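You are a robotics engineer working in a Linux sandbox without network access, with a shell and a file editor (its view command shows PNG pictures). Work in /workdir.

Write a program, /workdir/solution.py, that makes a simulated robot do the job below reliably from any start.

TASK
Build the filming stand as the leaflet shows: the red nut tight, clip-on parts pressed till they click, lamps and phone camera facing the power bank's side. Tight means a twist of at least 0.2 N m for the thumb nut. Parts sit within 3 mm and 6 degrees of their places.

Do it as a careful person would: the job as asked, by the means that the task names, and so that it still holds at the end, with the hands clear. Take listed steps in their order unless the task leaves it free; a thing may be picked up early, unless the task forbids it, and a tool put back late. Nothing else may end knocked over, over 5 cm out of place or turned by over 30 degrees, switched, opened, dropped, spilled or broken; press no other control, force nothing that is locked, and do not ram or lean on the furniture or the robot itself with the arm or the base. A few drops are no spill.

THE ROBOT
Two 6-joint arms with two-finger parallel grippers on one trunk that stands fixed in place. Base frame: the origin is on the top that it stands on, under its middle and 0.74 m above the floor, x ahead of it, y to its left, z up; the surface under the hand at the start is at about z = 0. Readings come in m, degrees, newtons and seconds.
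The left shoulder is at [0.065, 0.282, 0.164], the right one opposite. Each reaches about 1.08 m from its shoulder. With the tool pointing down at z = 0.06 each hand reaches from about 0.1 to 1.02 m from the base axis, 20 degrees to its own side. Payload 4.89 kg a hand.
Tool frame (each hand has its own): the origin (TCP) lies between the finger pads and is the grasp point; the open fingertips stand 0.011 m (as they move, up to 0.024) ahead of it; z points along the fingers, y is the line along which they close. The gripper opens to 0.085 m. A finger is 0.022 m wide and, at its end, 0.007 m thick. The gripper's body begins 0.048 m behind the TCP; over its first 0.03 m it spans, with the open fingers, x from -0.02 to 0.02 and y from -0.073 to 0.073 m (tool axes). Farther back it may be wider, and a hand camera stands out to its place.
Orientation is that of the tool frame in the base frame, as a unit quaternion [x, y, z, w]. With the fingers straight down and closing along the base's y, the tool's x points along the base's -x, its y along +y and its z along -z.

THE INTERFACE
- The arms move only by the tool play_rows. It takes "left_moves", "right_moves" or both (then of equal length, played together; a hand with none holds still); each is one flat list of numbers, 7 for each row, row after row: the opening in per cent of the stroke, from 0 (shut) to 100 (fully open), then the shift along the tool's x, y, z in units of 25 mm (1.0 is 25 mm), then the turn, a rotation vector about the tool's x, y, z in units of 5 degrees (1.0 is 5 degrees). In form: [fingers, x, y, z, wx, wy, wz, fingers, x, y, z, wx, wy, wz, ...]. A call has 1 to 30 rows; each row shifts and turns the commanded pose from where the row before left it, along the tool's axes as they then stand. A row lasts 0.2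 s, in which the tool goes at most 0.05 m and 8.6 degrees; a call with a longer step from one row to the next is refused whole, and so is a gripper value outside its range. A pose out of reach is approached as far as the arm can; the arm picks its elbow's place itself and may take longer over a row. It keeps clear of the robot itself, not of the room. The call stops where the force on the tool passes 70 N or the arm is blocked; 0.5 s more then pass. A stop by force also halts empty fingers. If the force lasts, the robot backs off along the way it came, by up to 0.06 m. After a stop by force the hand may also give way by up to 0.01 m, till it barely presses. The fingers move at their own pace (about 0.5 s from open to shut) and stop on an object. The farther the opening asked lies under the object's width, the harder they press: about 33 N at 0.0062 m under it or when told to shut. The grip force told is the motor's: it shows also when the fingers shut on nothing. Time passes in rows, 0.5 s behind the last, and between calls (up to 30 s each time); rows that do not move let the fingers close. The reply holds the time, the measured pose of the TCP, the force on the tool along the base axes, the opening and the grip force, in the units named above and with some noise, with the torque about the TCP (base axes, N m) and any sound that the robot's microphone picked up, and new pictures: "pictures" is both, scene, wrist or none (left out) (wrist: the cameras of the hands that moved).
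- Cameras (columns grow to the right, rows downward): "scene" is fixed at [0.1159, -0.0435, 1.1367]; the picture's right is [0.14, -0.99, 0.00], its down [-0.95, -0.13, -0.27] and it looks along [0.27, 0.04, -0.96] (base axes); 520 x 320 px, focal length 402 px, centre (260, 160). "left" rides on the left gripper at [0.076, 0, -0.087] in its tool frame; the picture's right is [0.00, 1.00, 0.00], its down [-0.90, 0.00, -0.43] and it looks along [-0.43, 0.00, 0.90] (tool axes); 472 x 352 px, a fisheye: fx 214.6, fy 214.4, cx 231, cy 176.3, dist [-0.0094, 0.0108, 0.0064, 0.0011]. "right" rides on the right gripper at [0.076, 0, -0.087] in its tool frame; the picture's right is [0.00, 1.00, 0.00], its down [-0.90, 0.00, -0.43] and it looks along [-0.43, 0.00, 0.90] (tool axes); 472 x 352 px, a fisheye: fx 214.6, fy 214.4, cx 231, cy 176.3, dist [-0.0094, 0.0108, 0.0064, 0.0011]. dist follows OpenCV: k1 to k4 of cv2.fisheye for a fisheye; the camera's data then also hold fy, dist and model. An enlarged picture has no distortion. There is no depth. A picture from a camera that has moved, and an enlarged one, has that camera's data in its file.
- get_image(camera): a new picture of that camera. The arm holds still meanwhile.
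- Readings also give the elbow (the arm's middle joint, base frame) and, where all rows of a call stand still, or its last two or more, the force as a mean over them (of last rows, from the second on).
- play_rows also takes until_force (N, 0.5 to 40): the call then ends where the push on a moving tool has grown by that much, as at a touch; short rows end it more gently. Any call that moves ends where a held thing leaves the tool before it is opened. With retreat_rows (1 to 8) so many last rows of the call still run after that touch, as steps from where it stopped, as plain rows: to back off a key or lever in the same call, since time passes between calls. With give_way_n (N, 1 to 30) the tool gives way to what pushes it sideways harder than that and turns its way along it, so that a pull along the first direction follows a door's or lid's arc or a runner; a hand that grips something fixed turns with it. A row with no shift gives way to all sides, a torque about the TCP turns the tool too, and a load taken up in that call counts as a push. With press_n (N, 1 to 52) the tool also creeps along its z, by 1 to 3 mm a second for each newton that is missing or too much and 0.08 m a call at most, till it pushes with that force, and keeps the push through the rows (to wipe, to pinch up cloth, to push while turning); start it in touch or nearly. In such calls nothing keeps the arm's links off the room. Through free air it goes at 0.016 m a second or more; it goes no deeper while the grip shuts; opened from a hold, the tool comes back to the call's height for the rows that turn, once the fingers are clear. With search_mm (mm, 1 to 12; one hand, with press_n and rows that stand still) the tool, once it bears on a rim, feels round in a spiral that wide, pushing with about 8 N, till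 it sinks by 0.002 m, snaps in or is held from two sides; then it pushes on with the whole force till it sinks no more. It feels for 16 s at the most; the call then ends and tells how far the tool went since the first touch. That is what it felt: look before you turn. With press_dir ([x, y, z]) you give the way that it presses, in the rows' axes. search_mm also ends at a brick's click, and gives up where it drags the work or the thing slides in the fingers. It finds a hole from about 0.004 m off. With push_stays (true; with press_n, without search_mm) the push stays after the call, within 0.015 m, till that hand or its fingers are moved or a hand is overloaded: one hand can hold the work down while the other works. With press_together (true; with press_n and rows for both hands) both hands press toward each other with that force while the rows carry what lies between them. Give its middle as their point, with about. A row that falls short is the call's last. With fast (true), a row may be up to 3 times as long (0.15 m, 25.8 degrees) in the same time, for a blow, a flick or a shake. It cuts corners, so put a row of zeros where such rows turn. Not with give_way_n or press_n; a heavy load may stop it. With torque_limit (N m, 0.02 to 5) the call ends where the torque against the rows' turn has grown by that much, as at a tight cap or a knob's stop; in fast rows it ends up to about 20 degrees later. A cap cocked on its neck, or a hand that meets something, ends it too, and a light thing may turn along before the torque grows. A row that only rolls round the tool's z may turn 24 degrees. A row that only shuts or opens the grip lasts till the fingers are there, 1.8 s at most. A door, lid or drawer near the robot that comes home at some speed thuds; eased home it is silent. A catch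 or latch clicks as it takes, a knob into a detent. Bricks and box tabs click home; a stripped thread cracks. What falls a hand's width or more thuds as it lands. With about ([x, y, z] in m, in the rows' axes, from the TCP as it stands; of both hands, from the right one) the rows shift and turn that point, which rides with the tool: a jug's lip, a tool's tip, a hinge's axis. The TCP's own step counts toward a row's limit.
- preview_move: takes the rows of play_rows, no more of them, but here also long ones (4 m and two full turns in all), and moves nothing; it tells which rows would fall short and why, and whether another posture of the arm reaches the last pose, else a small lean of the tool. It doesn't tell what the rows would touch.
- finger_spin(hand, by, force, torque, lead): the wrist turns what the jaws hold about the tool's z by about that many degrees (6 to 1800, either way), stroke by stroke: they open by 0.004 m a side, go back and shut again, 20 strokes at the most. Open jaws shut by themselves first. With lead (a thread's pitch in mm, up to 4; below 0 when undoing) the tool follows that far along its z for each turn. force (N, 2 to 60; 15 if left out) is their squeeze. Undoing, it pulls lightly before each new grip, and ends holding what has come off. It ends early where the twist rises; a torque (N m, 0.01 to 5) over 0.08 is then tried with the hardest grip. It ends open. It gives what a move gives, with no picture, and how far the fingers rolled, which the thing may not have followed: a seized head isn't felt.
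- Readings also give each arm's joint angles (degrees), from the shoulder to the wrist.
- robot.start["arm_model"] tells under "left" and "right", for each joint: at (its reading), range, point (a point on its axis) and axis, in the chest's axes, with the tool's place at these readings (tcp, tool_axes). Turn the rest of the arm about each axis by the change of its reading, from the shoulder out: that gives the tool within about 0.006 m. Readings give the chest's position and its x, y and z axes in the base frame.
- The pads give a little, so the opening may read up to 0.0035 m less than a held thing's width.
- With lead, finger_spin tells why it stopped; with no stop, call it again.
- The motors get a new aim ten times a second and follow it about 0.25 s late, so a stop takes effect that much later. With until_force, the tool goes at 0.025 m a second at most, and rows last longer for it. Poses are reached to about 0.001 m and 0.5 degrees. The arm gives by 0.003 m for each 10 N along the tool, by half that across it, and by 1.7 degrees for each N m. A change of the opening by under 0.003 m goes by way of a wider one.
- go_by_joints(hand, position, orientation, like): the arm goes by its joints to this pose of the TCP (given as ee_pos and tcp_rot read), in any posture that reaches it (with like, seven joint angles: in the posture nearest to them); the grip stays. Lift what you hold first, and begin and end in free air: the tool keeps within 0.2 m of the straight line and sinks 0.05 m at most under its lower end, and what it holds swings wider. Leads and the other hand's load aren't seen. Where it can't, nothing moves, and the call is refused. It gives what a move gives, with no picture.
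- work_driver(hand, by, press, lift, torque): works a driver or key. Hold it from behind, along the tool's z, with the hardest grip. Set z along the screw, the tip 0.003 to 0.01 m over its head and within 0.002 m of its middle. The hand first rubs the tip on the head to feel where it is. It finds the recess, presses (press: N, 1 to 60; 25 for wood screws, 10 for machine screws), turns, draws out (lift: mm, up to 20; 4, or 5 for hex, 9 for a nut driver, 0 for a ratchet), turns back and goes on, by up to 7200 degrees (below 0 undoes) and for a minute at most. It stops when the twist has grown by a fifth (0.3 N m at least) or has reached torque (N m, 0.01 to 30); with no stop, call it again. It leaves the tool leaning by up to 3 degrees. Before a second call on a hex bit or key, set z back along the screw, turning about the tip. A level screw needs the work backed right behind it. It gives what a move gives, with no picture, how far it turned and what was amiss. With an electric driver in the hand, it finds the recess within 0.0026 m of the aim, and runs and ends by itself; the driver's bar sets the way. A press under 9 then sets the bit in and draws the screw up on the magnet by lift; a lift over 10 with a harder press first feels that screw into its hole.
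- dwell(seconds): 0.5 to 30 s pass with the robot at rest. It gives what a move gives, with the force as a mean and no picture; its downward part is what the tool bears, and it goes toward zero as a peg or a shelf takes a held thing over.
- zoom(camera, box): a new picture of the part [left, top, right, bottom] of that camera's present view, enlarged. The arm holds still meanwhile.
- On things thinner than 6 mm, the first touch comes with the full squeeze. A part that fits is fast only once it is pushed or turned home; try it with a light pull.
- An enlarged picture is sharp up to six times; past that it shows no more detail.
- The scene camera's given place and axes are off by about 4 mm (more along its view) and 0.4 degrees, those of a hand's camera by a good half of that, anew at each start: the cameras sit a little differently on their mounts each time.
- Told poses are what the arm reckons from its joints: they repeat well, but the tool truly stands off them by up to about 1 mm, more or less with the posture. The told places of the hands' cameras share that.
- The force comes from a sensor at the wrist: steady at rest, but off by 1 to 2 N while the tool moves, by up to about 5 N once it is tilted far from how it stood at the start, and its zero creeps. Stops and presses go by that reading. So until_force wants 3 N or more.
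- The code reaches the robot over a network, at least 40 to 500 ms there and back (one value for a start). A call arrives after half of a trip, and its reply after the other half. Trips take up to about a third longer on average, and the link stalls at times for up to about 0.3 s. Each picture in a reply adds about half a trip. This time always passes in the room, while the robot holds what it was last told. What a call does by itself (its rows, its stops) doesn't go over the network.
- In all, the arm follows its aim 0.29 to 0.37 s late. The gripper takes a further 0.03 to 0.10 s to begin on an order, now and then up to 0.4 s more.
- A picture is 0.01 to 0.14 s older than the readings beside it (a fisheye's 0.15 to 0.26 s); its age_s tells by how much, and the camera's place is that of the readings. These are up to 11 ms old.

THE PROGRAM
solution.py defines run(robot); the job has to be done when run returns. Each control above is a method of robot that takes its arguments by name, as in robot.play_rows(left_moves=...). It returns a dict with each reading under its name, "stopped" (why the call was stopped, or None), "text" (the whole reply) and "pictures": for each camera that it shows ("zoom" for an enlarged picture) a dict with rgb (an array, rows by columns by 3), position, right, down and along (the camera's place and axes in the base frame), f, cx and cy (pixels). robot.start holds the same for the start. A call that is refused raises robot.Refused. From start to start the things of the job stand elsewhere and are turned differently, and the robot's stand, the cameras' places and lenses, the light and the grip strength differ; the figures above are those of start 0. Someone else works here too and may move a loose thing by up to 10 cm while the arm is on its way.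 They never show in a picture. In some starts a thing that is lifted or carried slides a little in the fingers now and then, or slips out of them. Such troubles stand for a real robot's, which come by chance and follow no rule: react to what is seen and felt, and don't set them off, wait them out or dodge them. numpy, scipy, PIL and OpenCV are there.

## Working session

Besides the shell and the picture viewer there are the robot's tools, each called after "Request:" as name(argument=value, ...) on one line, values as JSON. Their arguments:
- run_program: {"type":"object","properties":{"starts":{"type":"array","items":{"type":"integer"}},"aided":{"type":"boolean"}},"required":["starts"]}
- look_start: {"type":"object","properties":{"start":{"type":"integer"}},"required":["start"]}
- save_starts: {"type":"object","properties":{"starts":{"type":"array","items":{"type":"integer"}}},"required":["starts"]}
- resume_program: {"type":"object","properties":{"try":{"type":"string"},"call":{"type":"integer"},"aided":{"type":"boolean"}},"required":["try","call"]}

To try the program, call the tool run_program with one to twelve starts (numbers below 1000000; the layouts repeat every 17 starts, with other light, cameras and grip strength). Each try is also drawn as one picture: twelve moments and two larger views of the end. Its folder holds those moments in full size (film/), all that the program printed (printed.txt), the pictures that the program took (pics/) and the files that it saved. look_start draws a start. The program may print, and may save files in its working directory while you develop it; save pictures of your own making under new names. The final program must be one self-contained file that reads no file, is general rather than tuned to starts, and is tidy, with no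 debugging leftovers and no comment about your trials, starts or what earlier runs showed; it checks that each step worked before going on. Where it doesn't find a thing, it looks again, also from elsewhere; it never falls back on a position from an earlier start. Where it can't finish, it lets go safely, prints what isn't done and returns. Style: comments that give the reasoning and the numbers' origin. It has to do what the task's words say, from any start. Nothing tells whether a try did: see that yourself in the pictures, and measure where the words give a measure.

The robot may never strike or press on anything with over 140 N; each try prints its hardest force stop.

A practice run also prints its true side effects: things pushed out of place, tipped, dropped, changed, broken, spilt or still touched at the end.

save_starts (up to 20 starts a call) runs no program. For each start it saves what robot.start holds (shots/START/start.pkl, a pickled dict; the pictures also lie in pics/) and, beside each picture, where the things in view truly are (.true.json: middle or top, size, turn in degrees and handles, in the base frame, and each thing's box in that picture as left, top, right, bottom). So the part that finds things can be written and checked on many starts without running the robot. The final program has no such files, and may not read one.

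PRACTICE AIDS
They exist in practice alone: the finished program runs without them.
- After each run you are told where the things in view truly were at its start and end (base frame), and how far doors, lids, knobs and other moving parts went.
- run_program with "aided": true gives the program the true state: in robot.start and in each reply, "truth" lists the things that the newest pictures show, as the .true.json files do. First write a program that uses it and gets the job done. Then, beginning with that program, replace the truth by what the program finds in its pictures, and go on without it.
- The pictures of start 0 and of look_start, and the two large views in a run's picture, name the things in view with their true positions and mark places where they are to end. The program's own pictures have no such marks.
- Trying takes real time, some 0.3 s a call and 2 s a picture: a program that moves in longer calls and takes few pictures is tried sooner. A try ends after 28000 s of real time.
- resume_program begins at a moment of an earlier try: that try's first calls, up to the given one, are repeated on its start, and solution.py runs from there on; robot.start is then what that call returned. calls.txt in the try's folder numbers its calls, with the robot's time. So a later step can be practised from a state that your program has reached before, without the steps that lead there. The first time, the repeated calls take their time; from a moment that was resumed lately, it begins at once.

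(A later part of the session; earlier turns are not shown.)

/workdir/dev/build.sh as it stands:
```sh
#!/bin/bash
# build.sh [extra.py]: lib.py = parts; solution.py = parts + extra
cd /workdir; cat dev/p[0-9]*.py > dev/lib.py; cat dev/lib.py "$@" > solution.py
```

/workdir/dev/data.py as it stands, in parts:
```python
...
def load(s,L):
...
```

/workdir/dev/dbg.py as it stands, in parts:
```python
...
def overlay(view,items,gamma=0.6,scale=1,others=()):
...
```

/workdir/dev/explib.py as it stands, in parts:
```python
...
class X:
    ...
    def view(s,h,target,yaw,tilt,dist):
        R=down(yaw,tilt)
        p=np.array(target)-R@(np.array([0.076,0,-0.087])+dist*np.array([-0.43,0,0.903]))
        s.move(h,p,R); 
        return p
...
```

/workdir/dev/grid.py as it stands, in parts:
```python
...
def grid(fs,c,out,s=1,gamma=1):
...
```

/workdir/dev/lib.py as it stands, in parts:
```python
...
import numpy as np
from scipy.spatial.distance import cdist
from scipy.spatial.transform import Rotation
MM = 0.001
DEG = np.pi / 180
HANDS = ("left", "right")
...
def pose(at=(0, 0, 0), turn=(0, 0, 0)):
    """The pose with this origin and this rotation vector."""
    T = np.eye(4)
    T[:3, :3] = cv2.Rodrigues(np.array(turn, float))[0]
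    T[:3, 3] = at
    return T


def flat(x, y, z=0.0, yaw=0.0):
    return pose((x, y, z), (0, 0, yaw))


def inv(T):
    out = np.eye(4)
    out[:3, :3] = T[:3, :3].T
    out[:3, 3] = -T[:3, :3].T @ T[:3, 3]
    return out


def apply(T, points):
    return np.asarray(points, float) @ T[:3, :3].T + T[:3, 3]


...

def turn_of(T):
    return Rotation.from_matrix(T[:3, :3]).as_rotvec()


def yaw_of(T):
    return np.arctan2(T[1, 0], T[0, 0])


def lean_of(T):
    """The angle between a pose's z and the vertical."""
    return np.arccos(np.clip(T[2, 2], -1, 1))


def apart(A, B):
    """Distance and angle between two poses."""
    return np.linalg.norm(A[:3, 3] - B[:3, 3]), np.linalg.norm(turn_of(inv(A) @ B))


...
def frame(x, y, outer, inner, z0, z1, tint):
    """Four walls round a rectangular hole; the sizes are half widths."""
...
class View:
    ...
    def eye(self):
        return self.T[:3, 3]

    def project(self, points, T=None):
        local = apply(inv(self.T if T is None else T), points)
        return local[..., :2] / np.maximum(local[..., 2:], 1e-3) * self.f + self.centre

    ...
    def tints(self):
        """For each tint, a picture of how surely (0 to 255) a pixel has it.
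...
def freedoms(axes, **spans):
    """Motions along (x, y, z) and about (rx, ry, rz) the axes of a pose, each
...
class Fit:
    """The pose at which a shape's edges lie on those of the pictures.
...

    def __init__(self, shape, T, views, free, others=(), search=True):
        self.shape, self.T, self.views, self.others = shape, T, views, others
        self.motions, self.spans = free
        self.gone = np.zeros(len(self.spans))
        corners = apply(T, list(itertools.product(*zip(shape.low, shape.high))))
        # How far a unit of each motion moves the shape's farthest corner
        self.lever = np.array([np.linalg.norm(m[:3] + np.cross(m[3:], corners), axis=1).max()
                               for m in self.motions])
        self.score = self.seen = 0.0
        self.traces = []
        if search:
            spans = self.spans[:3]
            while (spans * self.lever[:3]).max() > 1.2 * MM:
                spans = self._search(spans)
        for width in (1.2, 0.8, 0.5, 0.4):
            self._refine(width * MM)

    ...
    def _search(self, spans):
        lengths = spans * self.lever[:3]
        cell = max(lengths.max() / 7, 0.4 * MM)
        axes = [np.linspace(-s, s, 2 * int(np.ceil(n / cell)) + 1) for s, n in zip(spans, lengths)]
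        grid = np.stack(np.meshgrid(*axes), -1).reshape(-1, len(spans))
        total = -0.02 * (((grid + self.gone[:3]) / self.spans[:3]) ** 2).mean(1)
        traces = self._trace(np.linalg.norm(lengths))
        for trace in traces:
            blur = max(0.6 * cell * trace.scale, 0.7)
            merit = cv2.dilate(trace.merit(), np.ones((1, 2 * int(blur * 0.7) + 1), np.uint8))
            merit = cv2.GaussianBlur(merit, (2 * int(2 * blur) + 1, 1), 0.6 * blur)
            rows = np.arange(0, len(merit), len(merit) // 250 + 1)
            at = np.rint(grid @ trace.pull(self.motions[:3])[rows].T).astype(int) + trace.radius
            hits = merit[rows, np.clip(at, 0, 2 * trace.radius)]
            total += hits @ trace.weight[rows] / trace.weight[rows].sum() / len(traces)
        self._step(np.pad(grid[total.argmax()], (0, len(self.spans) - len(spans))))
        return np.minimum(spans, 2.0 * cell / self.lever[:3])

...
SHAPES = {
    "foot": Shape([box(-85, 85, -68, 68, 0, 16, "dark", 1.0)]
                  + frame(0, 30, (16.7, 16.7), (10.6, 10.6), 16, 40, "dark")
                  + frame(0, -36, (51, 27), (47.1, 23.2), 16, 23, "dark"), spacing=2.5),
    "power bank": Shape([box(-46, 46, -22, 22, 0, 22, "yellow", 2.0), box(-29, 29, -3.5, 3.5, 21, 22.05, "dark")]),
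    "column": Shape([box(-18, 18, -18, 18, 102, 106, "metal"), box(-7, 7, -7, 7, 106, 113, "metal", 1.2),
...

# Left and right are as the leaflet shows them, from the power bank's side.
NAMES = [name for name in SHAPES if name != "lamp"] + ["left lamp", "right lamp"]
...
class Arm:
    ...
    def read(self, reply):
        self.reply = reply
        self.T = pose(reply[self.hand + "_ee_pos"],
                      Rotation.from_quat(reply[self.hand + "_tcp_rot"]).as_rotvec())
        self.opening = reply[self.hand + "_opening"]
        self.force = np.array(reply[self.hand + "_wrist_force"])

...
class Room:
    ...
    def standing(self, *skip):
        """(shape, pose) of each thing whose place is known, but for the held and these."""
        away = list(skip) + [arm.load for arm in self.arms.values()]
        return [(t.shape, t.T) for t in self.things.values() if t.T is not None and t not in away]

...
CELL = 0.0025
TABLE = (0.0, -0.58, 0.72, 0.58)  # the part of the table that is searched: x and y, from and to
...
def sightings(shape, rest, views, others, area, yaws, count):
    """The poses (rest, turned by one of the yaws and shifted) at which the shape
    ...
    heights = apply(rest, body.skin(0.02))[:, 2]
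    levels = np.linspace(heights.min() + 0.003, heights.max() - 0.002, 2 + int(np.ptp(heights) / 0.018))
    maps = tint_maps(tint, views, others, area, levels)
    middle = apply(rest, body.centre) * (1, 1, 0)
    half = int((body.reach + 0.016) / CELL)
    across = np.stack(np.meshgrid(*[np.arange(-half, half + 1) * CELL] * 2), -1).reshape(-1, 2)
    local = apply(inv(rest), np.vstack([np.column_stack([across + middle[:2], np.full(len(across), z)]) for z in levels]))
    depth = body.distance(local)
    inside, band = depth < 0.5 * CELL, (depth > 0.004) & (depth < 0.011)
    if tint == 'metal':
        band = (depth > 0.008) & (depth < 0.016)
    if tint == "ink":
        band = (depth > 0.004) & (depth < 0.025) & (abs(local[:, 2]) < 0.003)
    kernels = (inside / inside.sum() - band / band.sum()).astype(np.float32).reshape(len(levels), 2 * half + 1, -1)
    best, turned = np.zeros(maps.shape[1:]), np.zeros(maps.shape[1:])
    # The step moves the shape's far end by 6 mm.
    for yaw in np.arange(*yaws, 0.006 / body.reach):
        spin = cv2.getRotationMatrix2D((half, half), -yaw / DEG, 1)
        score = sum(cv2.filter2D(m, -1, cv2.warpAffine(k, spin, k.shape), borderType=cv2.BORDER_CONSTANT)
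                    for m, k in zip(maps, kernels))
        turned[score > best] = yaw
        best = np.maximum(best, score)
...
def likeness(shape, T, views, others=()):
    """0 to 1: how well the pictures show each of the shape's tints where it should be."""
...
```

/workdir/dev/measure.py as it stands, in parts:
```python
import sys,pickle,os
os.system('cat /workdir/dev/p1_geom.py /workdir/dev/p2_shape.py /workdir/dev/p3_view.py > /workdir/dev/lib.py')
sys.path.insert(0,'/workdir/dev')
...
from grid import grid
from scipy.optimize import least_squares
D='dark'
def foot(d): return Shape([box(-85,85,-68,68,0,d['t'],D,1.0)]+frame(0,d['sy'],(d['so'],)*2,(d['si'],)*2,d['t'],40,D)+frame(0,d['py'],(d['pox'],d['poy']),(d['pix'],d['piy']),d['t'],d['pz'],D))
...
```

```bash
cd /workdir/dev && python3 - <<'E'
s=open('p1_geom.py').read()
s=s.replace("from scipy.spatial.distance","from scipy.optimize import least_squares\nfrom scipy.spatial.distance")
s=s.replace('''def turn_of(T):''','''def turned(T, yaw, about):
    """T turned about the vertical through a point of its own frame."""
    centre = apply(T, about)
    return pose(centre, (0, 0, yaw)) @ pose(-centre) @ T


def turn_of(T):''')
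open('p1_geom.py','w').write(s)
s=open('p7_eyes.py').read()
s=s.rstrip()+'''

    def calibrate(self, hand, views, thing):
        """Find the camera's true place on the hand from pictures of one thing, taken
        with the hand turned different ways: only the true place makes them agree."""
        for span in (0.008, 0.003, 0.001):
            free = freedoms(thing.T, x=span, y=span, rz=5 * span, z=span, rx=0.01, ry=0.01)
            traces = [trace for view in views
                      for trace in Fit(thing.shape, thing.T, [view], free, self.room.standing(thing)).traces]

            def misfit(x):
                # The mounts are said to be off by about 2.5 mm and 0.25 degrees.
                parts = [x[:3] / (2.5 * MM), x[3:6] / (0.25 * DEG)]
                for t in traces:
                    pixels = t.view.project(apply(thing.T @ flat(x[6], x[7], 0, x[8]), t.local),
                                            t.view.told @ pose(x[:3], x[3:6]))
                    gap = ((pixels - t.pixels) * t.normal).sum(1) - t.gap
                    parts.append(gap / t.scale * t.sure * t.weight / (0.3 * MM))
                return np.concatenate(parts)

            x = least_squares(misfit, np.zeros(9), loss="cauchy", x_scale=MM).x
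            self.mounts[hand] = pose(x[:3], x[3:6])
            thing.T = thing.T @ flat(x[6], x[7], 0, x[8])


'''
open('p7_eyes.py','w').write(s)
s=open('p8_find.py').read()
s=s.replace('''    inside, band = depth < 0.5 * CELL, (depth > 0.004) & (depth < 0.011)
    if tint == 'metal':
        band = (depth > 0.008) & (depth < 0.016)
    if tint == "ink":
        band = (depth > 0.004) & (depth < 0.025) & (abs(local[:, 2]) < 0.003)
''','''    # The mark of bare metal spreads beyond it; of print, only the paper round it counts.
    gap = 0.008 if tint == "metal" else 0.004
    inside, band = depth < 0.5 * CELL, (depth > gap) & (depth < gap + 0.008)
    if tint == "ink":
        band &= abs(local[:, 2]) < 0.003
''')
s+='''

def settle(thing, T, views, others, span):
    """The fit of a thing that stands or lies near the pose T."""
    shape = thing.shape
    axes = flat(*apply(T, shape.centre), yaw_of(T))
    spans = dict(x=span, y=span)
    if not (shape.round.all() and abs(T[2, 2]) > 0.9):
        spans["rz"] = min(span / shape.reach, 15 * DEG)
    if thing.kind != "bar":
        return Fit(shape, T, views, freedoms(axes, **spans, z=0.0004), others, searched=len(spans))
    # The bar may lie askew, half on its rest.
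    slant = dict(z=0.004, rx=8 * DEG, ry=2 * DEG)
    for first, then in ((spans, slant), (slant, spans), (spans, slant)):
        fit = Fit(shape, T, views, freedoms(axes, **first, **then), others)
        T = fit.T
    return fit


def locate(thing, views, others, area=TABLE):
    """The likeliest pose of the thing in these pictures, and its merit (0 to 1)."""
    shape, tint = thing.shape, thing.shape.tints[0]
    alike = [(s, T) for s, T in others if s.tints[0] in (tint, "ink")]
    yaws, turns = (0, np.pi), (0, np.pi)
    if thing.kind == "leaflet":  # it stands at the back and faces the robot
        area, yaws, turns = (0.45, *area[1:]), (-130 * DEG, -50 * DEG), (0,)
    elif shape.round.all():
        yaws, turns = (0, 1e-6), (0,)
    elif thing.kind == "column":
        yaws, turns = (0, 1e-6), np.arange(0, 90, 15) * DEG
    rests = RESTS.get(thing.kind, [np.eye(4)])
    best = (0.0, None)
    for score, T in sightings(shape, rests[0], views, alike, area, yaws, 4):
        near = [v for v in views if v.inside(v.project(apply(T, shape.centre)), -shape.reach * v.f / v.eye[2])]
        for turn, rest in itertools.product(turns, rests):
            start = turned(T @ inv(rests[0]) @ rest, turn, shape.centre)
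            fit = settle(thing, start, near, others, 0.007)
            merit = fit.score * likeness(shape, fit.T, near, others) * min(1.0, score / 0.3)
            best = max(best, (merit, fit.T), key=lambda pair: pair[0])
    return best


'''
open('p8_find.py','w').write(s)
s=open('p5_parts.py').read()
s=s.replace('''# Left and right are''','''# How things stand at the start, where that isn't simply upright on the table. The block's
# floor is 10 mm up. The bar lies on its 12 mm high rest, or with one edge on it.
ON_BLOCK = flat(0, 0, 0.01)
RESTS = {"leaflet": [pose(turn=(55 * DEG, 0, 0))], "column": [np.eye(4), ON_BLOCK],
         "phone": [ON_BLOCK], "blue filter": [ON_BLOCK], "orange filter": [ON_BLOCK],
         "bar": [flat(0, 0, 0.011)] + [pose((0, 0, 0.008), (roll * DEG, 0, 0)) for roll in (-15, 15)]}

# Left and right are''')
open('p5_parts.py','w').write(s)
s=open('p3_view.py').read()
s=s.replace("others=(), search=True):","others=(), searched=3):")
s=s.replace('''        if search:
            spans = self.spans[:3]
            while (spans * self.lever[:3]).max() > 1.2 * MM:
                spans = self._search(spans)
''','''        spans = self.spans[:searched]
        while (spans * self.lever[:searched]).max(initial=0) > 1.2 * MM:
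            spans = self._search(spans)
''')
s=s.replace('''        lengths = spans * self.lever[:3]
''','''        count = len(spans)
        lengths = spans * self.lever[:count]
''').replace("self.gone[:3]) / self.spans[:3])","self.gone[:count]) / self.spans[:count])").replace("self.motions[:3])[rows]","self.motions[:count])[rows]").replace("2.0 * cell / self.lever[:3])","2.0 * cell / self.lever[:count])").replace("reshape(-1, len(spans))","reshape(-1, count)").replace("len(self.spans) - len(spans))","len(self.spans) - count)")
open('p3_view.py','w').write(s)
E
./build.sh; cat > /tmp/t.py <<'E'
import sys,time; sys.path.insert(0,'/workdir/dev')
import lib as L, data, numpy as np, cv2, grid
from lib import *
order=['foot','bar','block','bar rest','left lamp','right lamp','cradle','microphone','power bank','nut','windshield','phone','blue filter','orange filter','column']
for s in map(int,sys.argv[1:]):
    room,eyes,allviews,truth=data.load(s,L)
    views=[v for v in allviews if v.spot!='cal']
    t0=time.time(); line=[]
    def go(n):
        th=room.things[n]; m,T=locate(th,views,room.standing(th)); th.T=T
        if T is None: line.append(f'{n}: NONE'); return
        ts=[truth['left lamp'],truth['right lamp']] if 'lamp' in n else [truth[n]]
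        W=min(ts,key=lambda W:np.linalg.norm(W[:3,3]-T[:3,3]))
        d=np.linalg.norm(apply(W,th.shape.centre)-apply(T,th.shape.centre))/MM
        sym={'column':90,'cradle':180,'power bank':180,'blue filter':180,'orange filter':180,'bar rest':180}.get(n,360)
        a=0 if th.shape.round.all() else ((yaw_of(T)-yaw_of(W))/DEG+sym/2)%sym-sym/2
        bad='***' if d>3 or abs(a)>3 else ''
        line.append(f'{bad}{n[:5]} {m:.2f}'+(f' {d:.1f}mm {a:.0f}d' if bad else '')+(f' lean{lean_of(T)/DEG:.0f}' if n=='bar' else ''))
    for n in ('leaflet','foot'): go(n)
    for h in HANDS:
        eyes.calibrate(h,[v for v in allviews if v.spot=='cal' and v.camera==h],room.things['foot'])
        line.append(f"{np.round(eyes.mounts[h][:3,3]/MM,1)}{np.round(turn_of(eyes.mounts[h])/DEG,2)} foot{np.round((room.things['foot'].T-truth['foot'])[:2,3]/MM,1)}")
    line.append('\n   ')
    for n in order[1:]: go(n)
    print(s,f'{time.time()-t0:.0f}s',', '.join(line),flush=True)
E
(OMP_NUM_THREADS=1 python3 /tmp/t.py 17 18 19 20 > /tmp/o1 2>&1 &  OMP_NUM_THREADS=1 python3 /tmp/t.py 21 25 28 29 > /tmp/o2 2>&1; wait); cat /tmp/o1 /tmp/o2
```

```text
17 60s ***leafl 0.39 5.9mm 1d, foot 0.65, [ 3.1 -0.1 -2.1][ 0.   -1.09  2.64] foot[0.  1.1], [ 2.7 -4.1  2.4][-0.17  0.09  0.11] foot[0.6 0.1], 
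   , bar 0.33 lean1, block 0.34, bar rest: NONE, left  0.38, right 0.30, cradl 0.47, ***micro 0.07 332.4mm 0d, power 0.26, ***nut 0.34 4.6mm 0d, ***winds 0.15 18.0mm 0d, ***phone 0.16 3.8mm -179d, ***blue  0.10 4.0mm -4d, ***orang 0.36 0.7mm -3d, colum 0.40
18 63s ***leafl 0.44 3.8mm -0d, ***foot 0.50 6.2mm -0d, [0.7 1.8 5.5][-0.1  -0.1  -0.01] foot[-1.6  1.2], [-2.  -0.7 -3. ][-0.19  0.19 -0.05] foot[-0.4  0.1], 
   , bar 0.55 lean0, block 0.52, bar rest: NONE, ***left  0.51 3.2mm -1d, ***right 0.12 483.5mm 59d, ***cradl 0.20 483.4mm -73d, micro 0.56, power 0.45, nut 0.58, winds 0.49, phone 0.48, blue  0.41, orang 0.67, ***colum 0.54 10.0mm -2d
19 75s ***leafl 0.47 5.5mm 1d, foot 0.46, [ 0.8  0.2 -1.9][-0.28 -0.14  0.04] foot[0.4 1.1], [-0.4 -0.7  4.9][ 0.13 -1.46  2.65] foot[0.1 1.8], 
   , ***bar 0.34 5.5mm -2d lean4, block 0.33, bar r 0.28, ***left  0.26 5.0mm -4d, ***right 0.15 660.8mm -147d, ***cradl 0.15 588.4mm -31d, micro 0.21, power 0.32, nut 0.32, ***winds 0.28 7.0mm 0d, phone 0.13, blue  0.10, ***orang 0.08 16.2mm -8d, ***colum 0.28 5.8mm 0d
20 58s leafl 0.53, ***foot 0.38 5.6mm 0d, [-16.8   1.4   0.9][ -0.62  12.49 -28.05] foot[ 3.4 -1.3], [0.7 2.2 1.1][-0.09  0.23  0.03] foot[ 9.3 -8.9], 
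   , ***bar 0.15 6.6mm 1d lean2, ***block 0.13 5.3mm -0d, ***bar r 0.03 163.7mm 31d, ***left  0.19 260.3mm -179d, ***right 0.23 253.2mm 5d, ***cradl 0.19 25.3mm 31d, ***micro 0.37 3.6mm 0d, power 0.03, ***nut 0.37 4.0mm 0d, ***winds 0.27 5.0mm 0d, ***phone 0.02 13.1mm 179d, ***blue  0.08 5.2mm 9d, ***orang 0.04 13.1mm -2d, ***colum 0.08 351.4mm 25d
21 67s ***leafl 0.45 4.1mm 0d, foot 0.65, [16.1  4.9  1.4][ -0.11 -12.2   25.94] foot[ 1.9 -0.4], [-0.2 -4.1 -2.1][-0.04 -0.   -0.02] foot[-0.8 -2.7], 
   , ***bar 0.13 5.5mm -0d lean13, ***block 0.05 15.0mm -0d, ***bar r 0.19 5.4mm -0d, ***left  0.14 501.4mm -148d, ***right 0.17 4.5mm -0d, ***cradl 0.24 599.5mm -71d, ***micro 0.24 4.7mm 0d, ***power 0.04 5.3mm 0d, ***nut 0.08 4.7mm 0d, ***winds 0.27 5.4mm 0d, phone: NONE, ***blue  0.05 35.7mm -28d, ***orang 0.02 47.8mm -29d, ***colum 0.17 26.1mm -43d
25 60s ***leafl 0.52 3.7mm 0d, ***foot 0.55 3.7mm -0d, [-1.6  3.   1.8][0.   0.02 0.05] foot[-0.8 -0.3], [-2.4  2.8 -1.1][-0.1  -0.02  0.01] foot[-0.   0.4], 
   , bar 0.57 lean1, block 0.38, bar rest: NONE, left  0.76, right 0.44, cradl 0.60, micro 0.65, power 0.39, nut 0.64, winds 0.57, phone 0.21, blue  0.26, ***orang 0.51 5.3mm 0d, ***colum 0.25 10.9mm -14d
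28 66s ***leafl 0.54 4.1mm -0d, foot 0.58, [-5.3  0.8 -1.5][-0.24  3.94 -8.44] foot[-0.7  0.2], [4.9 6.6 2.3][ 0.48 -1.07 -0.03] foot[-1.1  1.4], 
   , ***bar 0.24 5.3mm -1d lean11, ***block 0.16 8.9mm -1d, ***bar r 0.14 47.1mm 9d, ***left  0.28 160.3mm -61d, ***right 0.28 158.7mm 118d, ***cradl 0.22 11.7mm 10d, micro 0.18, ***power 0.14 4.2mm 10d, ***nut 0.07 35.0mm 0d, ***winds 0.16 8.4mm 0d, ***phone 0.04 12.4mm -0d, ***blue  0.03 43.9mm 3d, ***orang 0.12 14.6mm 8d, ***colum 0.31 4.7mm 3d
29 64s ***leafl 0.39 3.7mm 2d, ***foot 0.50 10.3mm -0d, [ 1.3  0.5 -3. ][ 0.08 -0.29  0.01] foot[0.8 0.9], [-0.6 -1.2 -1.7][-0.15 -0.17  0.03] foot[-0.1  0.3], 
   , bar 0.48 lean18, block 0.49, bar r 0.72, left  0.72, ***right 0.36 0.7mm -3d, cradl 0.84, micro 0.58, power 0.54, nut 0.66, winds 0.56, ***phone 0.27 3.2mm -0d, blue  0.55, ***orang 0.55 3.6mm -1d, colum 0.29
```

```bash
cd /workdir/dev && python3 - <<'E'
s=open('p7_eyes.py').read()
s=s.replace('''                    parts.append(gap / t.scale * t.sure * t.weight / (0.3 * MM))
''','''                    parts.append(gap * t.sure * t.weight / (1 + t.gap ** 2) / 3)
''').replace('x = least_squares(misfit, np.zeros(9), loss="cauchy", x_scale=MM).x','x = least_squares(misfit, np.zeros(9), x_scale=MM).x')
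open('p7_eyes.py','w').write(s)
E
./build.sh; sed -i "s/if v.spot=='cal' and v.camera==h\]/if v.camera==h]/" /tmp/t.py
cat > /tmp/run2.sh <<'E'
#!/bin/bash
# run2.sh script "args1" "args2"
export OMP_NUM_THREADS=1 OPENBLAS_NUM_THREADS=1 PYTHONDONTWRITEBYTECODE=1
python3 $1 $2 > /tmp/o1 2>&1 & python3 $1 $3 > /tmp/o2 2>&1; wait; cat /tmp/o1 /tmp/o2
E
chmod +x /tmp/run2.sh; /tmp/run2.sh /tmp/t.py "17 18 19 20" "21 25 28 29"
```

```text
17 62s ***leafl 0.39 5.9mm 1d, foot 0.65, [ 1.   0.3 -2. ][0.12 0.16 0.19] foot[0.1 1.1], [ 2.7 -3.8  2.5][-0.11  0.05  0.23] foot[0.6 0.1], 
   , bar 0.48 lean0, block 0.46, bar rest: NONE, ***left  0.57 2.2mm 4d, right 0.38, cradl 0.59, micro 0.51, power 0.49, nut 0.61, winds 0.50, phone 0.34, blue  0.40, ***orang 0.50 0.1mm -4d, colum 0.51
18 63s ***leafl 0.44 3.8mm -0d, ***foot 0.50 6.2mm -0d, [0.4 2.  5.6][-0.04 -0.   -0.04] foot[-1.6  1.2], [-1.8 -0.5 -2.9][-0.14  0.05  0.27] foot[-0.4  0.1], 
   , bar 0.56 lean0, block 0.50, bar rest: NONE, left  0.69, right 0.31, cradl 0.76, micro 0.62, power 0.48, nut 0.67, winds 0.63, phone 0.41, blue  0.53, ***orang 0.65 3.4mm 0d, colum 0.57
19 74s ***leafl 0.47 5.5mm 1d, foot 0.46, [ 0.   0.1 -2. ][-0.3  -0.26  0.96] foot[0.3 1. ], [-1.8  2.   5.8][ 0.71 -0.18 -0.27] foot[0.1 1.9], 
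   , bar 0.48 lean3, ***block 0.39 3.3mm 0d, bar r 0.55, left  0.55, ***right 0.19 660.7mm -179d, ***cradl 0.21 814.2mm 41d, micro 0.35, ***power 0.27 3.7mm -1d, ***nut 0.50 3.1mm 0d, winds 0.45, ***phone 0.13 5.2mm 179d, ***blue  0.14 7.9mm -2d, ***orang 0.42 5.0mm -1d, ***colum 0.37 12.4mm -15d
20 75s leafl 0.53, ***foot 0.38 5.6mm 0d, [ 3.  -3.  -1.5][-0.65 -1.18  0.66] foot[ 2.6 -2.2], [1.6 2.2 1.9][0.19 0.04 0.14] foot[0.5 0.3], 
   , ***bar 0.50 4.3mm 0d lean5, ***block 0.33 9.8mm -2d, bar r 0.52, left  0.48, ***right 0.18 19.9mm 45d, ***cradl 0.51 5.8mm -1d, ***micro 0.41 6.7mm 0d, ***power 0.21 9.9mm -0d, nut 0.46, winds 0.40, ***phone 0.12 14.4mm -0d, ***blue  0.25 14.3mm -3d, ***orang 0.33 10.2mm -3d, ***colum 0.41 10.2mm -1d
21 62s ***leafl 0.45 4.1mm 0d, foot 0.65, [-0.5  2.5  0. ][0.1  0.01 0.02] foot[1.8 0.1], [-0.8  2.6 -3.7][ 0.1  -0.21  0.13] foot[1.2 1. ], 
   , bar 0.52 lean14, block 0.55, bar r 0.78, left  0.74, ***right 0.44 6.0mm -180d, cradl 0.82, micro 0.64, power 0.45, nut 0.69, winds 0.64, phone 0.59, blue  0.69, orang 0.72, ***colum 0.52 10.4mm -1d
25 60s ***leafl 0.52 3.7mm 0d, ***foot 0.55 3.7mm -0d, [-1.5  3.3  1.9][ 0.07 -0.13  0.46] foot[-0.8 -0.3], [-2.   3.8 -0.7][ 0.12 -0.08 -0.06] foot[0.  0.4], 
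   , bar 0.46 lean0, block 0.44, bar rest: NONE, left  0.60, ***right 0.17 13.3mm 31d, cradl 0.76, micro 0.53, power 0.42, nut 0.57, winds 0.57, phone 0.38, blue  0.40, orang 0.48, colum 0.36
28 63s ***leafl 0.54 4.1mm -0d, foot 0.58, [ 0.4  1.8 -1.1][ 0.09  0.04 -0.38] foot[-0.7  0.1], [-1.1  7.2  1.6][ 0.87  0.18 -1.02] foot[-0.5 -0.8], 
   , ***bar 0.39 3.8mm 1d lean19, ***block 0.32 4.3mm -0d, ***bar r 0.55 3.7mm 1d, ***left  0.59 6.5mm -1d, right 0.35, ***cradl 0.56 5.8mm 1d, micro 0.46, ***power 0.24 8.2mm 1d, nut 0.51, winds 0.50, ***phone 0.16 4.3mm 2d, ***blue  0.31 4.1mm -1d, orang 0.36, ***colum 0.41 9.1mm 1d
29 70s ***leafl 0.39 3.7mm 2d, ***foot 0.50 10.3mm -0d, [ 2.   1.1 -2.8][ 0.21 -0.47  0.09] foot[0.9 1. ], [-0.2 -0.9 -1.5][-0.09 -0.2  -0.18] foot[-0.1  0.3], 
   , bar 0.44 lean17, block 0.49, bar r 0.70, left  0.59, ***right 0.30 1.3mm -5d, cradl 0.86, micro 0.55, power 0.51, nut 0.58, winds 0.52, ***phone 0.29 8.2mm -1d, ***blue  0.46 6.6mm -2d, ***orang 0.53 3.2mm -0d, ***colum 0.25 6.7mm 2d
```

```bash
cd /workdir/dev && cat > /tmp/t3.py <<'E'
import sys,time; sys.path.insert(0,'/workdir/dev')
import lib as L, data, numpy as np, cv2, grid, dbg
from lib import *
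out=[]
for s in map(int,sys.argv[1:]):
    room,eyes,views,truth=data.load(s,L)
    T=truth['foot']; S=SHAPES['foot']
    for i,v in enumerate(views):
        if not v.inside(v.project(T[:3,3]),-60): continue
        span=.008
        F=Fit(S,T,[v],freedoms(T,x=span,y=span,rz=5*span,z=span,rx=.01,ry=.01))
        if not F.traces: continue
        r=v.arms[v.camera]; a=room.arms[v.camera]; a.read(r)
        print(s,i,v.camera,v.spot,f'{F.score:.2f} seen {F.seen:.2f}',np.round((F.T-T)[:3,3]/MM,1),np.round(turn_of(F.T@inv(T))/DEG,2),'told-vs-reading',np.round(np.array(apart(a.T@eyes.in_tool[v.camera],v.told))/(MM,DEG),2))
        if s==20: out.append(dbg.overlay(v,[(S,F.T)]))
grid.grid(out,4,'/tmp/g.png',0.8)
E
python3 /tmp/t3.py 20 28
```

```text
20 0 left 0 0.48 seen 1.00 [7.2 9.9 7.4] [0.15 0.14 0.23] told-vs-reading [0.21 0.07]
20 4 right 1 0.87 seen 0.20 [ 6.4 -1.9 -1.6] [-0.04  0.03  0.65] told-vs-reading [0.58 0.08]
20 5 right 1 0.71 seen 1.00 [-2.1 -0.9 -2.4] [-0.03 -0.11  0.57] told-vs-reading [0.58 0.08]
20 8 left 2 0.65 seen 0.75 [ 2.8  2.2 -4.6] [ 0.11 -0.04  0.36] told-vs-reading [0.28 0.12]
20 9 left 2 0.87 seen 0.95 [ 2.4  1.6 -5.6] [ 0.08 -0.04  0.3 ] told-vs-reading [0.28 0.12]
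20 11 left 2 0.79 seen 0.08 [ 4.9  2.4 -0.7] [ 0.02 -0.    1.05] told-vs-reading [0.28 0.12]
20 14 right 3 0.94 seen 0.11 [-0.6 -2.7  0.7] [-0.    0.    0.53] told-vs-reading [0.37 0.07]
20 15 right 3 0.71 seen 1.00 [ 0.  -2.7  0.7] [-0.04 -0.21  0.55] told-vs-reading [0.37 0.07]
20 20 left cal 0.56 seen 0.99 [ 2.8  0.2 -1.8] [-0.27 -0.45  0.31] told-vs-reading [0.44 0.05]
20 21 left cal 0.50 seen 0.95 [ 1.3 -2.6  1.1] [-0.26  0.02  0.41] told-vs-reading [1.55 0.1 ]
20 22 left cal 0.45 seen 0.95 [ 4.4 -3.2  1.3] [ 0.06 -0.1   0.3 ] told-vs-reading [1.14 0.25]
20 23 right cal 0.89 seen 0.99 [-1.4 -1.8  1. ] [-0.06 -0.03  0.56] told-vs-reading [0.4 0.1]
20 24 right cal 0.57 seen 0.95 [ 6.2 -1.7  1. ] [ 0.11 -0.06  0.64] told-vs-reading [0.45 0.15]
20 25 right cal 0.85 seen 0.95 [-1.2  2.6  0.9] [-0.08  0.14  0.56] told-vs-reading [0.57 0.14]
28 0 left 0 0.82 seen 0.99 [-3.4 -0.5 -4. ] [-0.1   0.08 -0.26] told-vs-reading [0.46 0.1 ]
28 2 left 0 0.69 seen 0.40 [ 5.9  0.1 -3.1] [ 0.05  0.01 -0.57] told-vs-reading [0.46 0.1 ]
28 5 right 1 0.72 seen 1.00 [-3.   4.6 -4.2] [-0.03 -0.04 -0.7 ] told-vs-reading [0.52 0.11]
28 7 right 1 0.63 seen 0.49 [ 7.4  2.9 -2.2] [-0.09 -0.07 -0.68] told-vs-reading [0.52 0.11]
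28 8 left 2 0.67 seen 0.62 [-2.6  1.3  3.3] [ 0.04 -0.06 -0.33] told-vs-reading [0.7 0.1]
28 9 left 2 0.80 seen 0.96 [-2.9  0.4 -0.8] [ 0.17  0.08 -0.35] told-vs-reading [0.7  0.11]
28 12 left 2 0.82 seen 0.57 [ 0.6  0.5 -0.8] [ 0.16 -0.03 -0.35] told-vs-reading [0.7  0.11]
28 15 right 3 0.82 seen 0.97 [-4.4  1.5 -1.7] [ 0.   -0.08 -0.66] told-vs-reading [0.23 0.11]
28 18 right 3 0.69 seen 0.37 [ 5.6  1.6 -0.4] [-0.02 -0.06 -0.9 ] told-vs-reading [0.23 0.1 ]
28 20 left cal 0.89 seen 0.95 [-1.4 -0.  -1.8] [ 0.14  0.14 -0.37] told-vs-reading [0.54 0.08]
28 21 left cal 0.86 seen 0.97 [-0.7 -0.5 -1.7] [-0.09  0.01 -0.38] told-vs-reading [1.64 0.26]
28 22 left cal 0.91 seen 0.99 [-0.6  0.9 -1.2] [ 0.17 -0.13 -0.38] told-vs-reading [1.17 0.09]
28 23 right cal 0.86 seen 0.95 [-3.6  1.2 -1.2] [ 0.12 -0.03 -0.71] told-vs-reading [0.3  0.07]
28 24 right cal 0.84 seen 0.97 [-1.9 -4.  -1.4] [ 0.11  0.   -0.71] told-vs-reading [0.45 0.17]
28 25 right cal 0.87 seen 0.99 [ 2.   2.  -1.1] [ 0.05 -0.06 -0.71] told-vs-reading [0.24 0.11]
```

View /tmp/g.png

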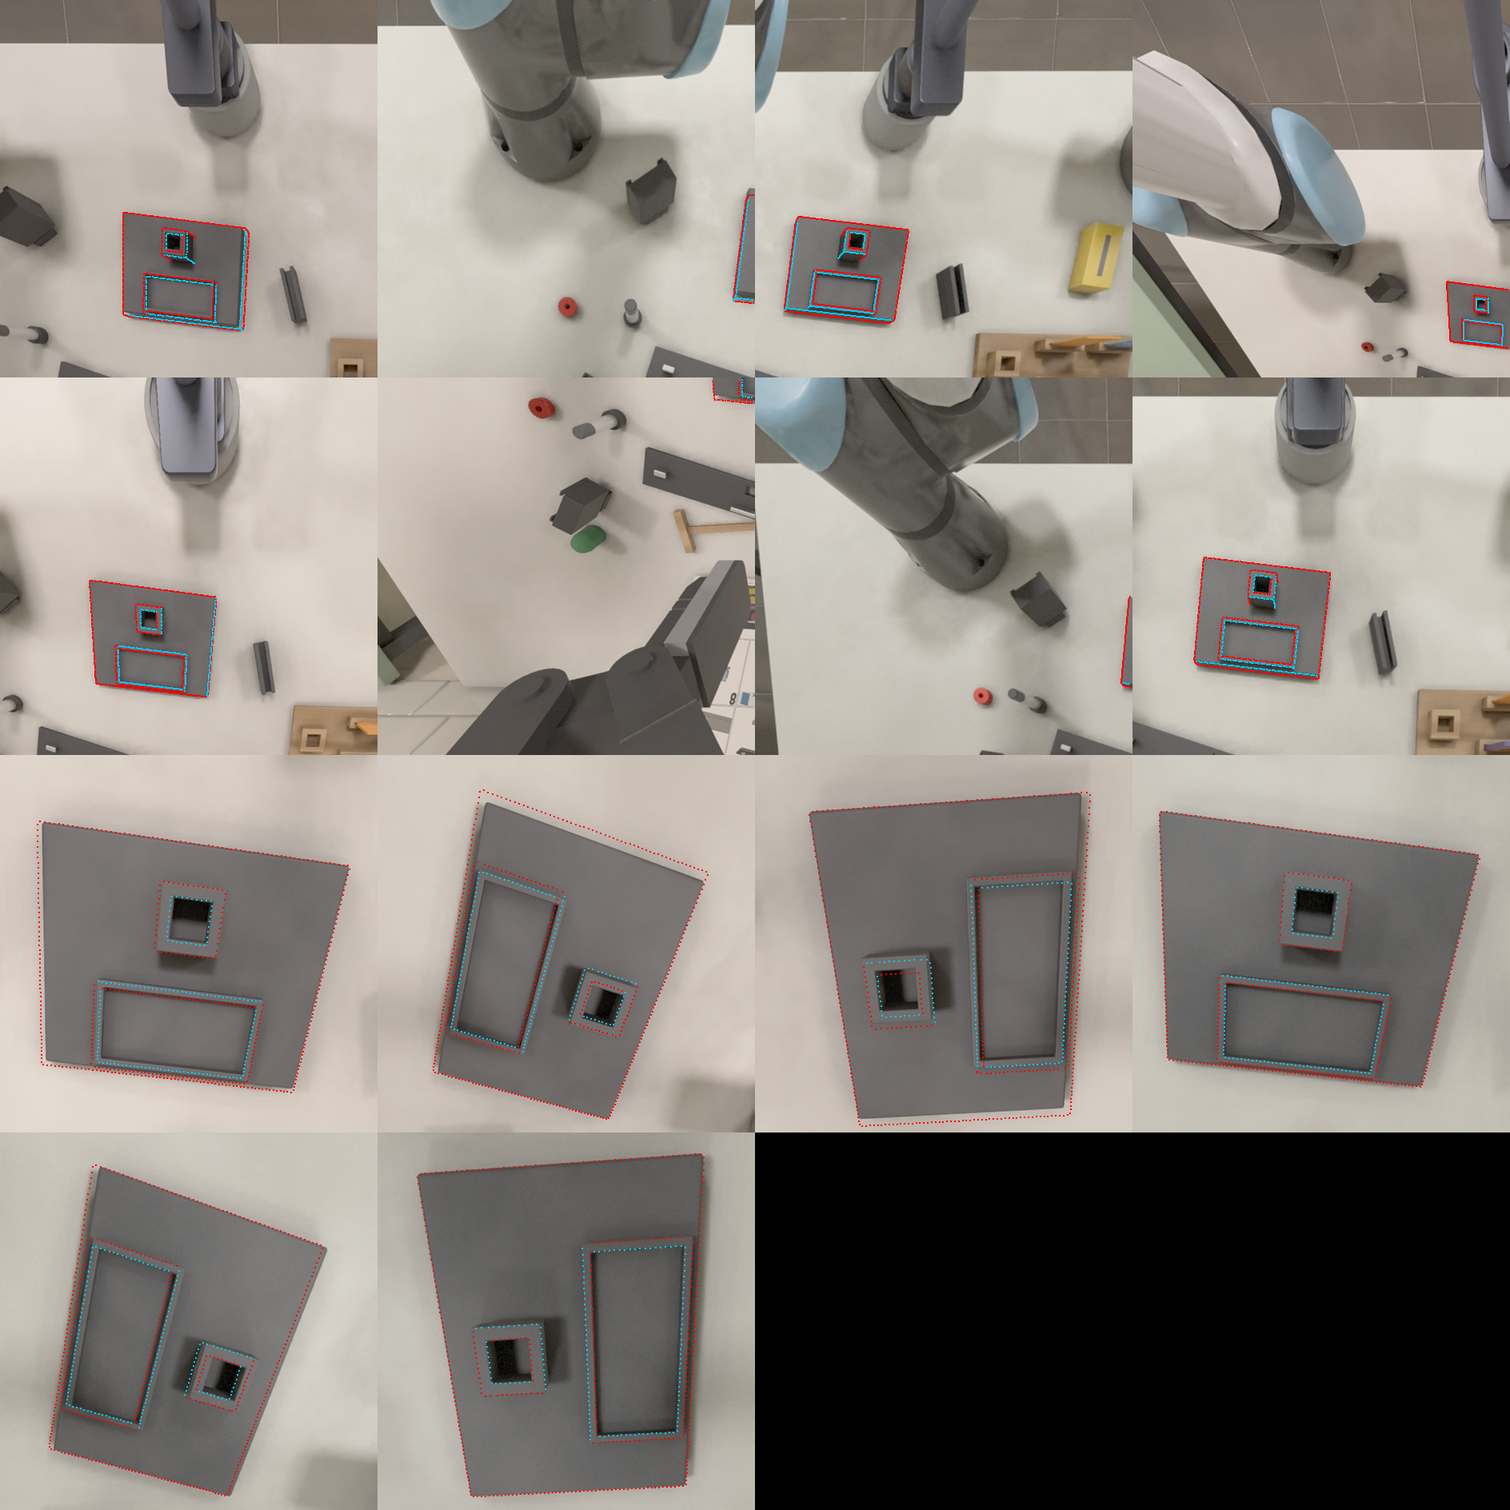

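```bash
cd /workdir/dev && python3 - <<'E'
s=open('p7_eyes.py').read()
old=s[s.index("        for span in (0.008, 0.003, 0.001):"):s.index("            def misfit")]
s=s.replace(old,'''        views = [v for v in views if v.inside(v.project(apply(thing.T, thing.skin))).mean() > 0.9]
        for span in (0.012, 0.004, 0.001):
            free = freedoms(thing.T, x=span, y=span, rz=2 * span, z=span, rx=0.01, ry=0.01)
            fits = [Fit(thing.shape, thing.T, [view], free, self.room.standing(thing), 4) for view in views]
            traces = [t for fit in fits if fit.score > 0.85 * np.median([f.score for f in fits]) for t in fit.traces]

''')
open('p7_eyes.py','w').write(s)
E
./build.sh; /tmp/run2.sh /tmp/t.py "17 18 19 20" "21 25 28 29"
```

```text
17 64s ***leafl 0.39 5.9mm 1d, foot 0.65, [ 1.2 -0.  -2.1][ 0.05  0.21 -0.11] foot[0.1 1.1], [ 2.6 -3.9  2.4][-0.14  0.1   0.14] foot[0.6 0.1], 
   , bar 0.60 lean0, block 0.49, bar rest: NONE, left  0.76, right 0.43, cradl 0.76, micro 0.63, power 0.55, nut 0.74, winds 0.69, phone 0.42, blue  0.52, orang 0.60, colum 0.56
18 67s ***leafl 0.44 3.8mm -0d, ***foot 0.50 6.2mm -0d, [0.8 2.  5.6][-0.04 -0.11 -0.02] foot[-1.6  1.1], [-1.7 -0.5 -3. ][-0.15  0.04  0.25] foot[-0.4  0.1], 
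   , bar 0.56 lean0, block 0.53, bar rest: NONE, left  0.64, ***right 0.32 7.0mm 180d, cradl 0.78, micro 0.60, power 0.51, nut 0.68, winds 0.61, phone 0.44, blue  0.54, orang 0.67, colum 0.56
19 78s ***leafl 0.47 5.5mm 1d, foot 0.46, [ 0.8  0.7 -1.7][-0.16 -0.12  0.02] foot[0.4 1.1], [-2.  -0.1  5. ][ 0.24 -0.23 -0.01] foot[0.  1.8], 
   , bar 0.58 lean4, block 0.54, bar r 0.84, left  0.70, ***right 0.18 11.9mm -149d, cradl 0.77, micro 0.50, power 0.56, nut 0.70, winds 0.64, phone 0.45, blue  0.63, orang 0.63, colum 0.50
20 73s leafl 0.53, ***foot 0.38 5.6mm 0d, [-1.5  1.5 -6.3][-0.03 -0.02  0.  ] foot[ 1.3 -0.2], [1.5 1.4 1.6][-0.01  0.1   0.04] foot[0.5 0.3], 
   , bar 0.61 lean4, block 0.49, bar r 0.72, left  0.59, ***right 0.20 19.9mm 47d, cradl 0.81, micro 0.57, power 0.50, nut 0.64, ***winds 0.49 3.2mm 0d, phone 0.27, blue  0.57, orang 0.61, ***colum 0.52 9.9mm -0d
21 66s ***leafl 0.45 4.1mm 0d, foot 0.65, [-0.4  2.5  0. ][ 0.1  -0.01  0.04] foot[1.8 0.1], [-0.8  2.7 -3.6][ 0.11 -0.16 -0.04] foot[1.2 1. ], 
   , bar 0.47 lean14, block 0.44, bar r 0.64, left  0.73, ***right 0.44 6.1mm -180d, cradl 0.66, micro 0.64, power 0.36, nut 0.68, winds 0.60, phone 0.48, blue  0.49, orang 0.60, ***colum 0.57 10.1mm -0d
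25 64s ***leafl 0.52 3.7mm 0d, ***foot 0.55 3.7mm -0d, [-1.   3.2  1.9][ 0.05 -0.12  0.07] foot[-0.8 -0.3], [-2.2  3.8 -0.7][ 0.13 -0.02 -0.13] foot[0.  0.4], 
   , bar 0.59 lean0, block 0.41, bar rest: NONE, left  0.72, right 0.44, cradl 0.68, micro 0.60, power 0.38, nut 0.64, winds 0.55, phone 0.31, blue  0.36, orang 0.51, colum 0.34
28 66s ***leafl 0.54 4.1mm -0d, foot 0.58, [ 0.4  0.3 -1.7][-0.23 -0.06 -0.03] foot[-0.7  0.1], [-1.6  3.5  0. ][ 0.02 -0.06 -0.02] foot[-0.5 -0.7], 
   , bar 0.45 lean18, block 0.32, bar r 0.69, left  0.70, right 0.49, cradl 0.68, micro 0.60, power 0.37, nut 0.67, winds 0.50, phone 0.29, ***blue  0.52 4.0mm -1d, orang 0.48, colum 0.50
29 71s ***leafl 0.39 3.7mm 2d, ***foot 0.50 10.3mm -0d, [ 1.4  0.7 -3. ][ 0.12 -0.18 -0.41] foot[0.8 1. ], [-0.2 -0.9 -1.5][-0.09 -0.2  -0.17] foot[-0.1  0.3], 
   , bar 0.47 lean16, block 0.52, bar r 0.63, left  0.66, right 0.48, cradl 0.76, micro 0.59, power 0.58, nut 0.71, winds 0.63, phone 0.34, blue  0.69, orang 0.63, colum 0.32
```

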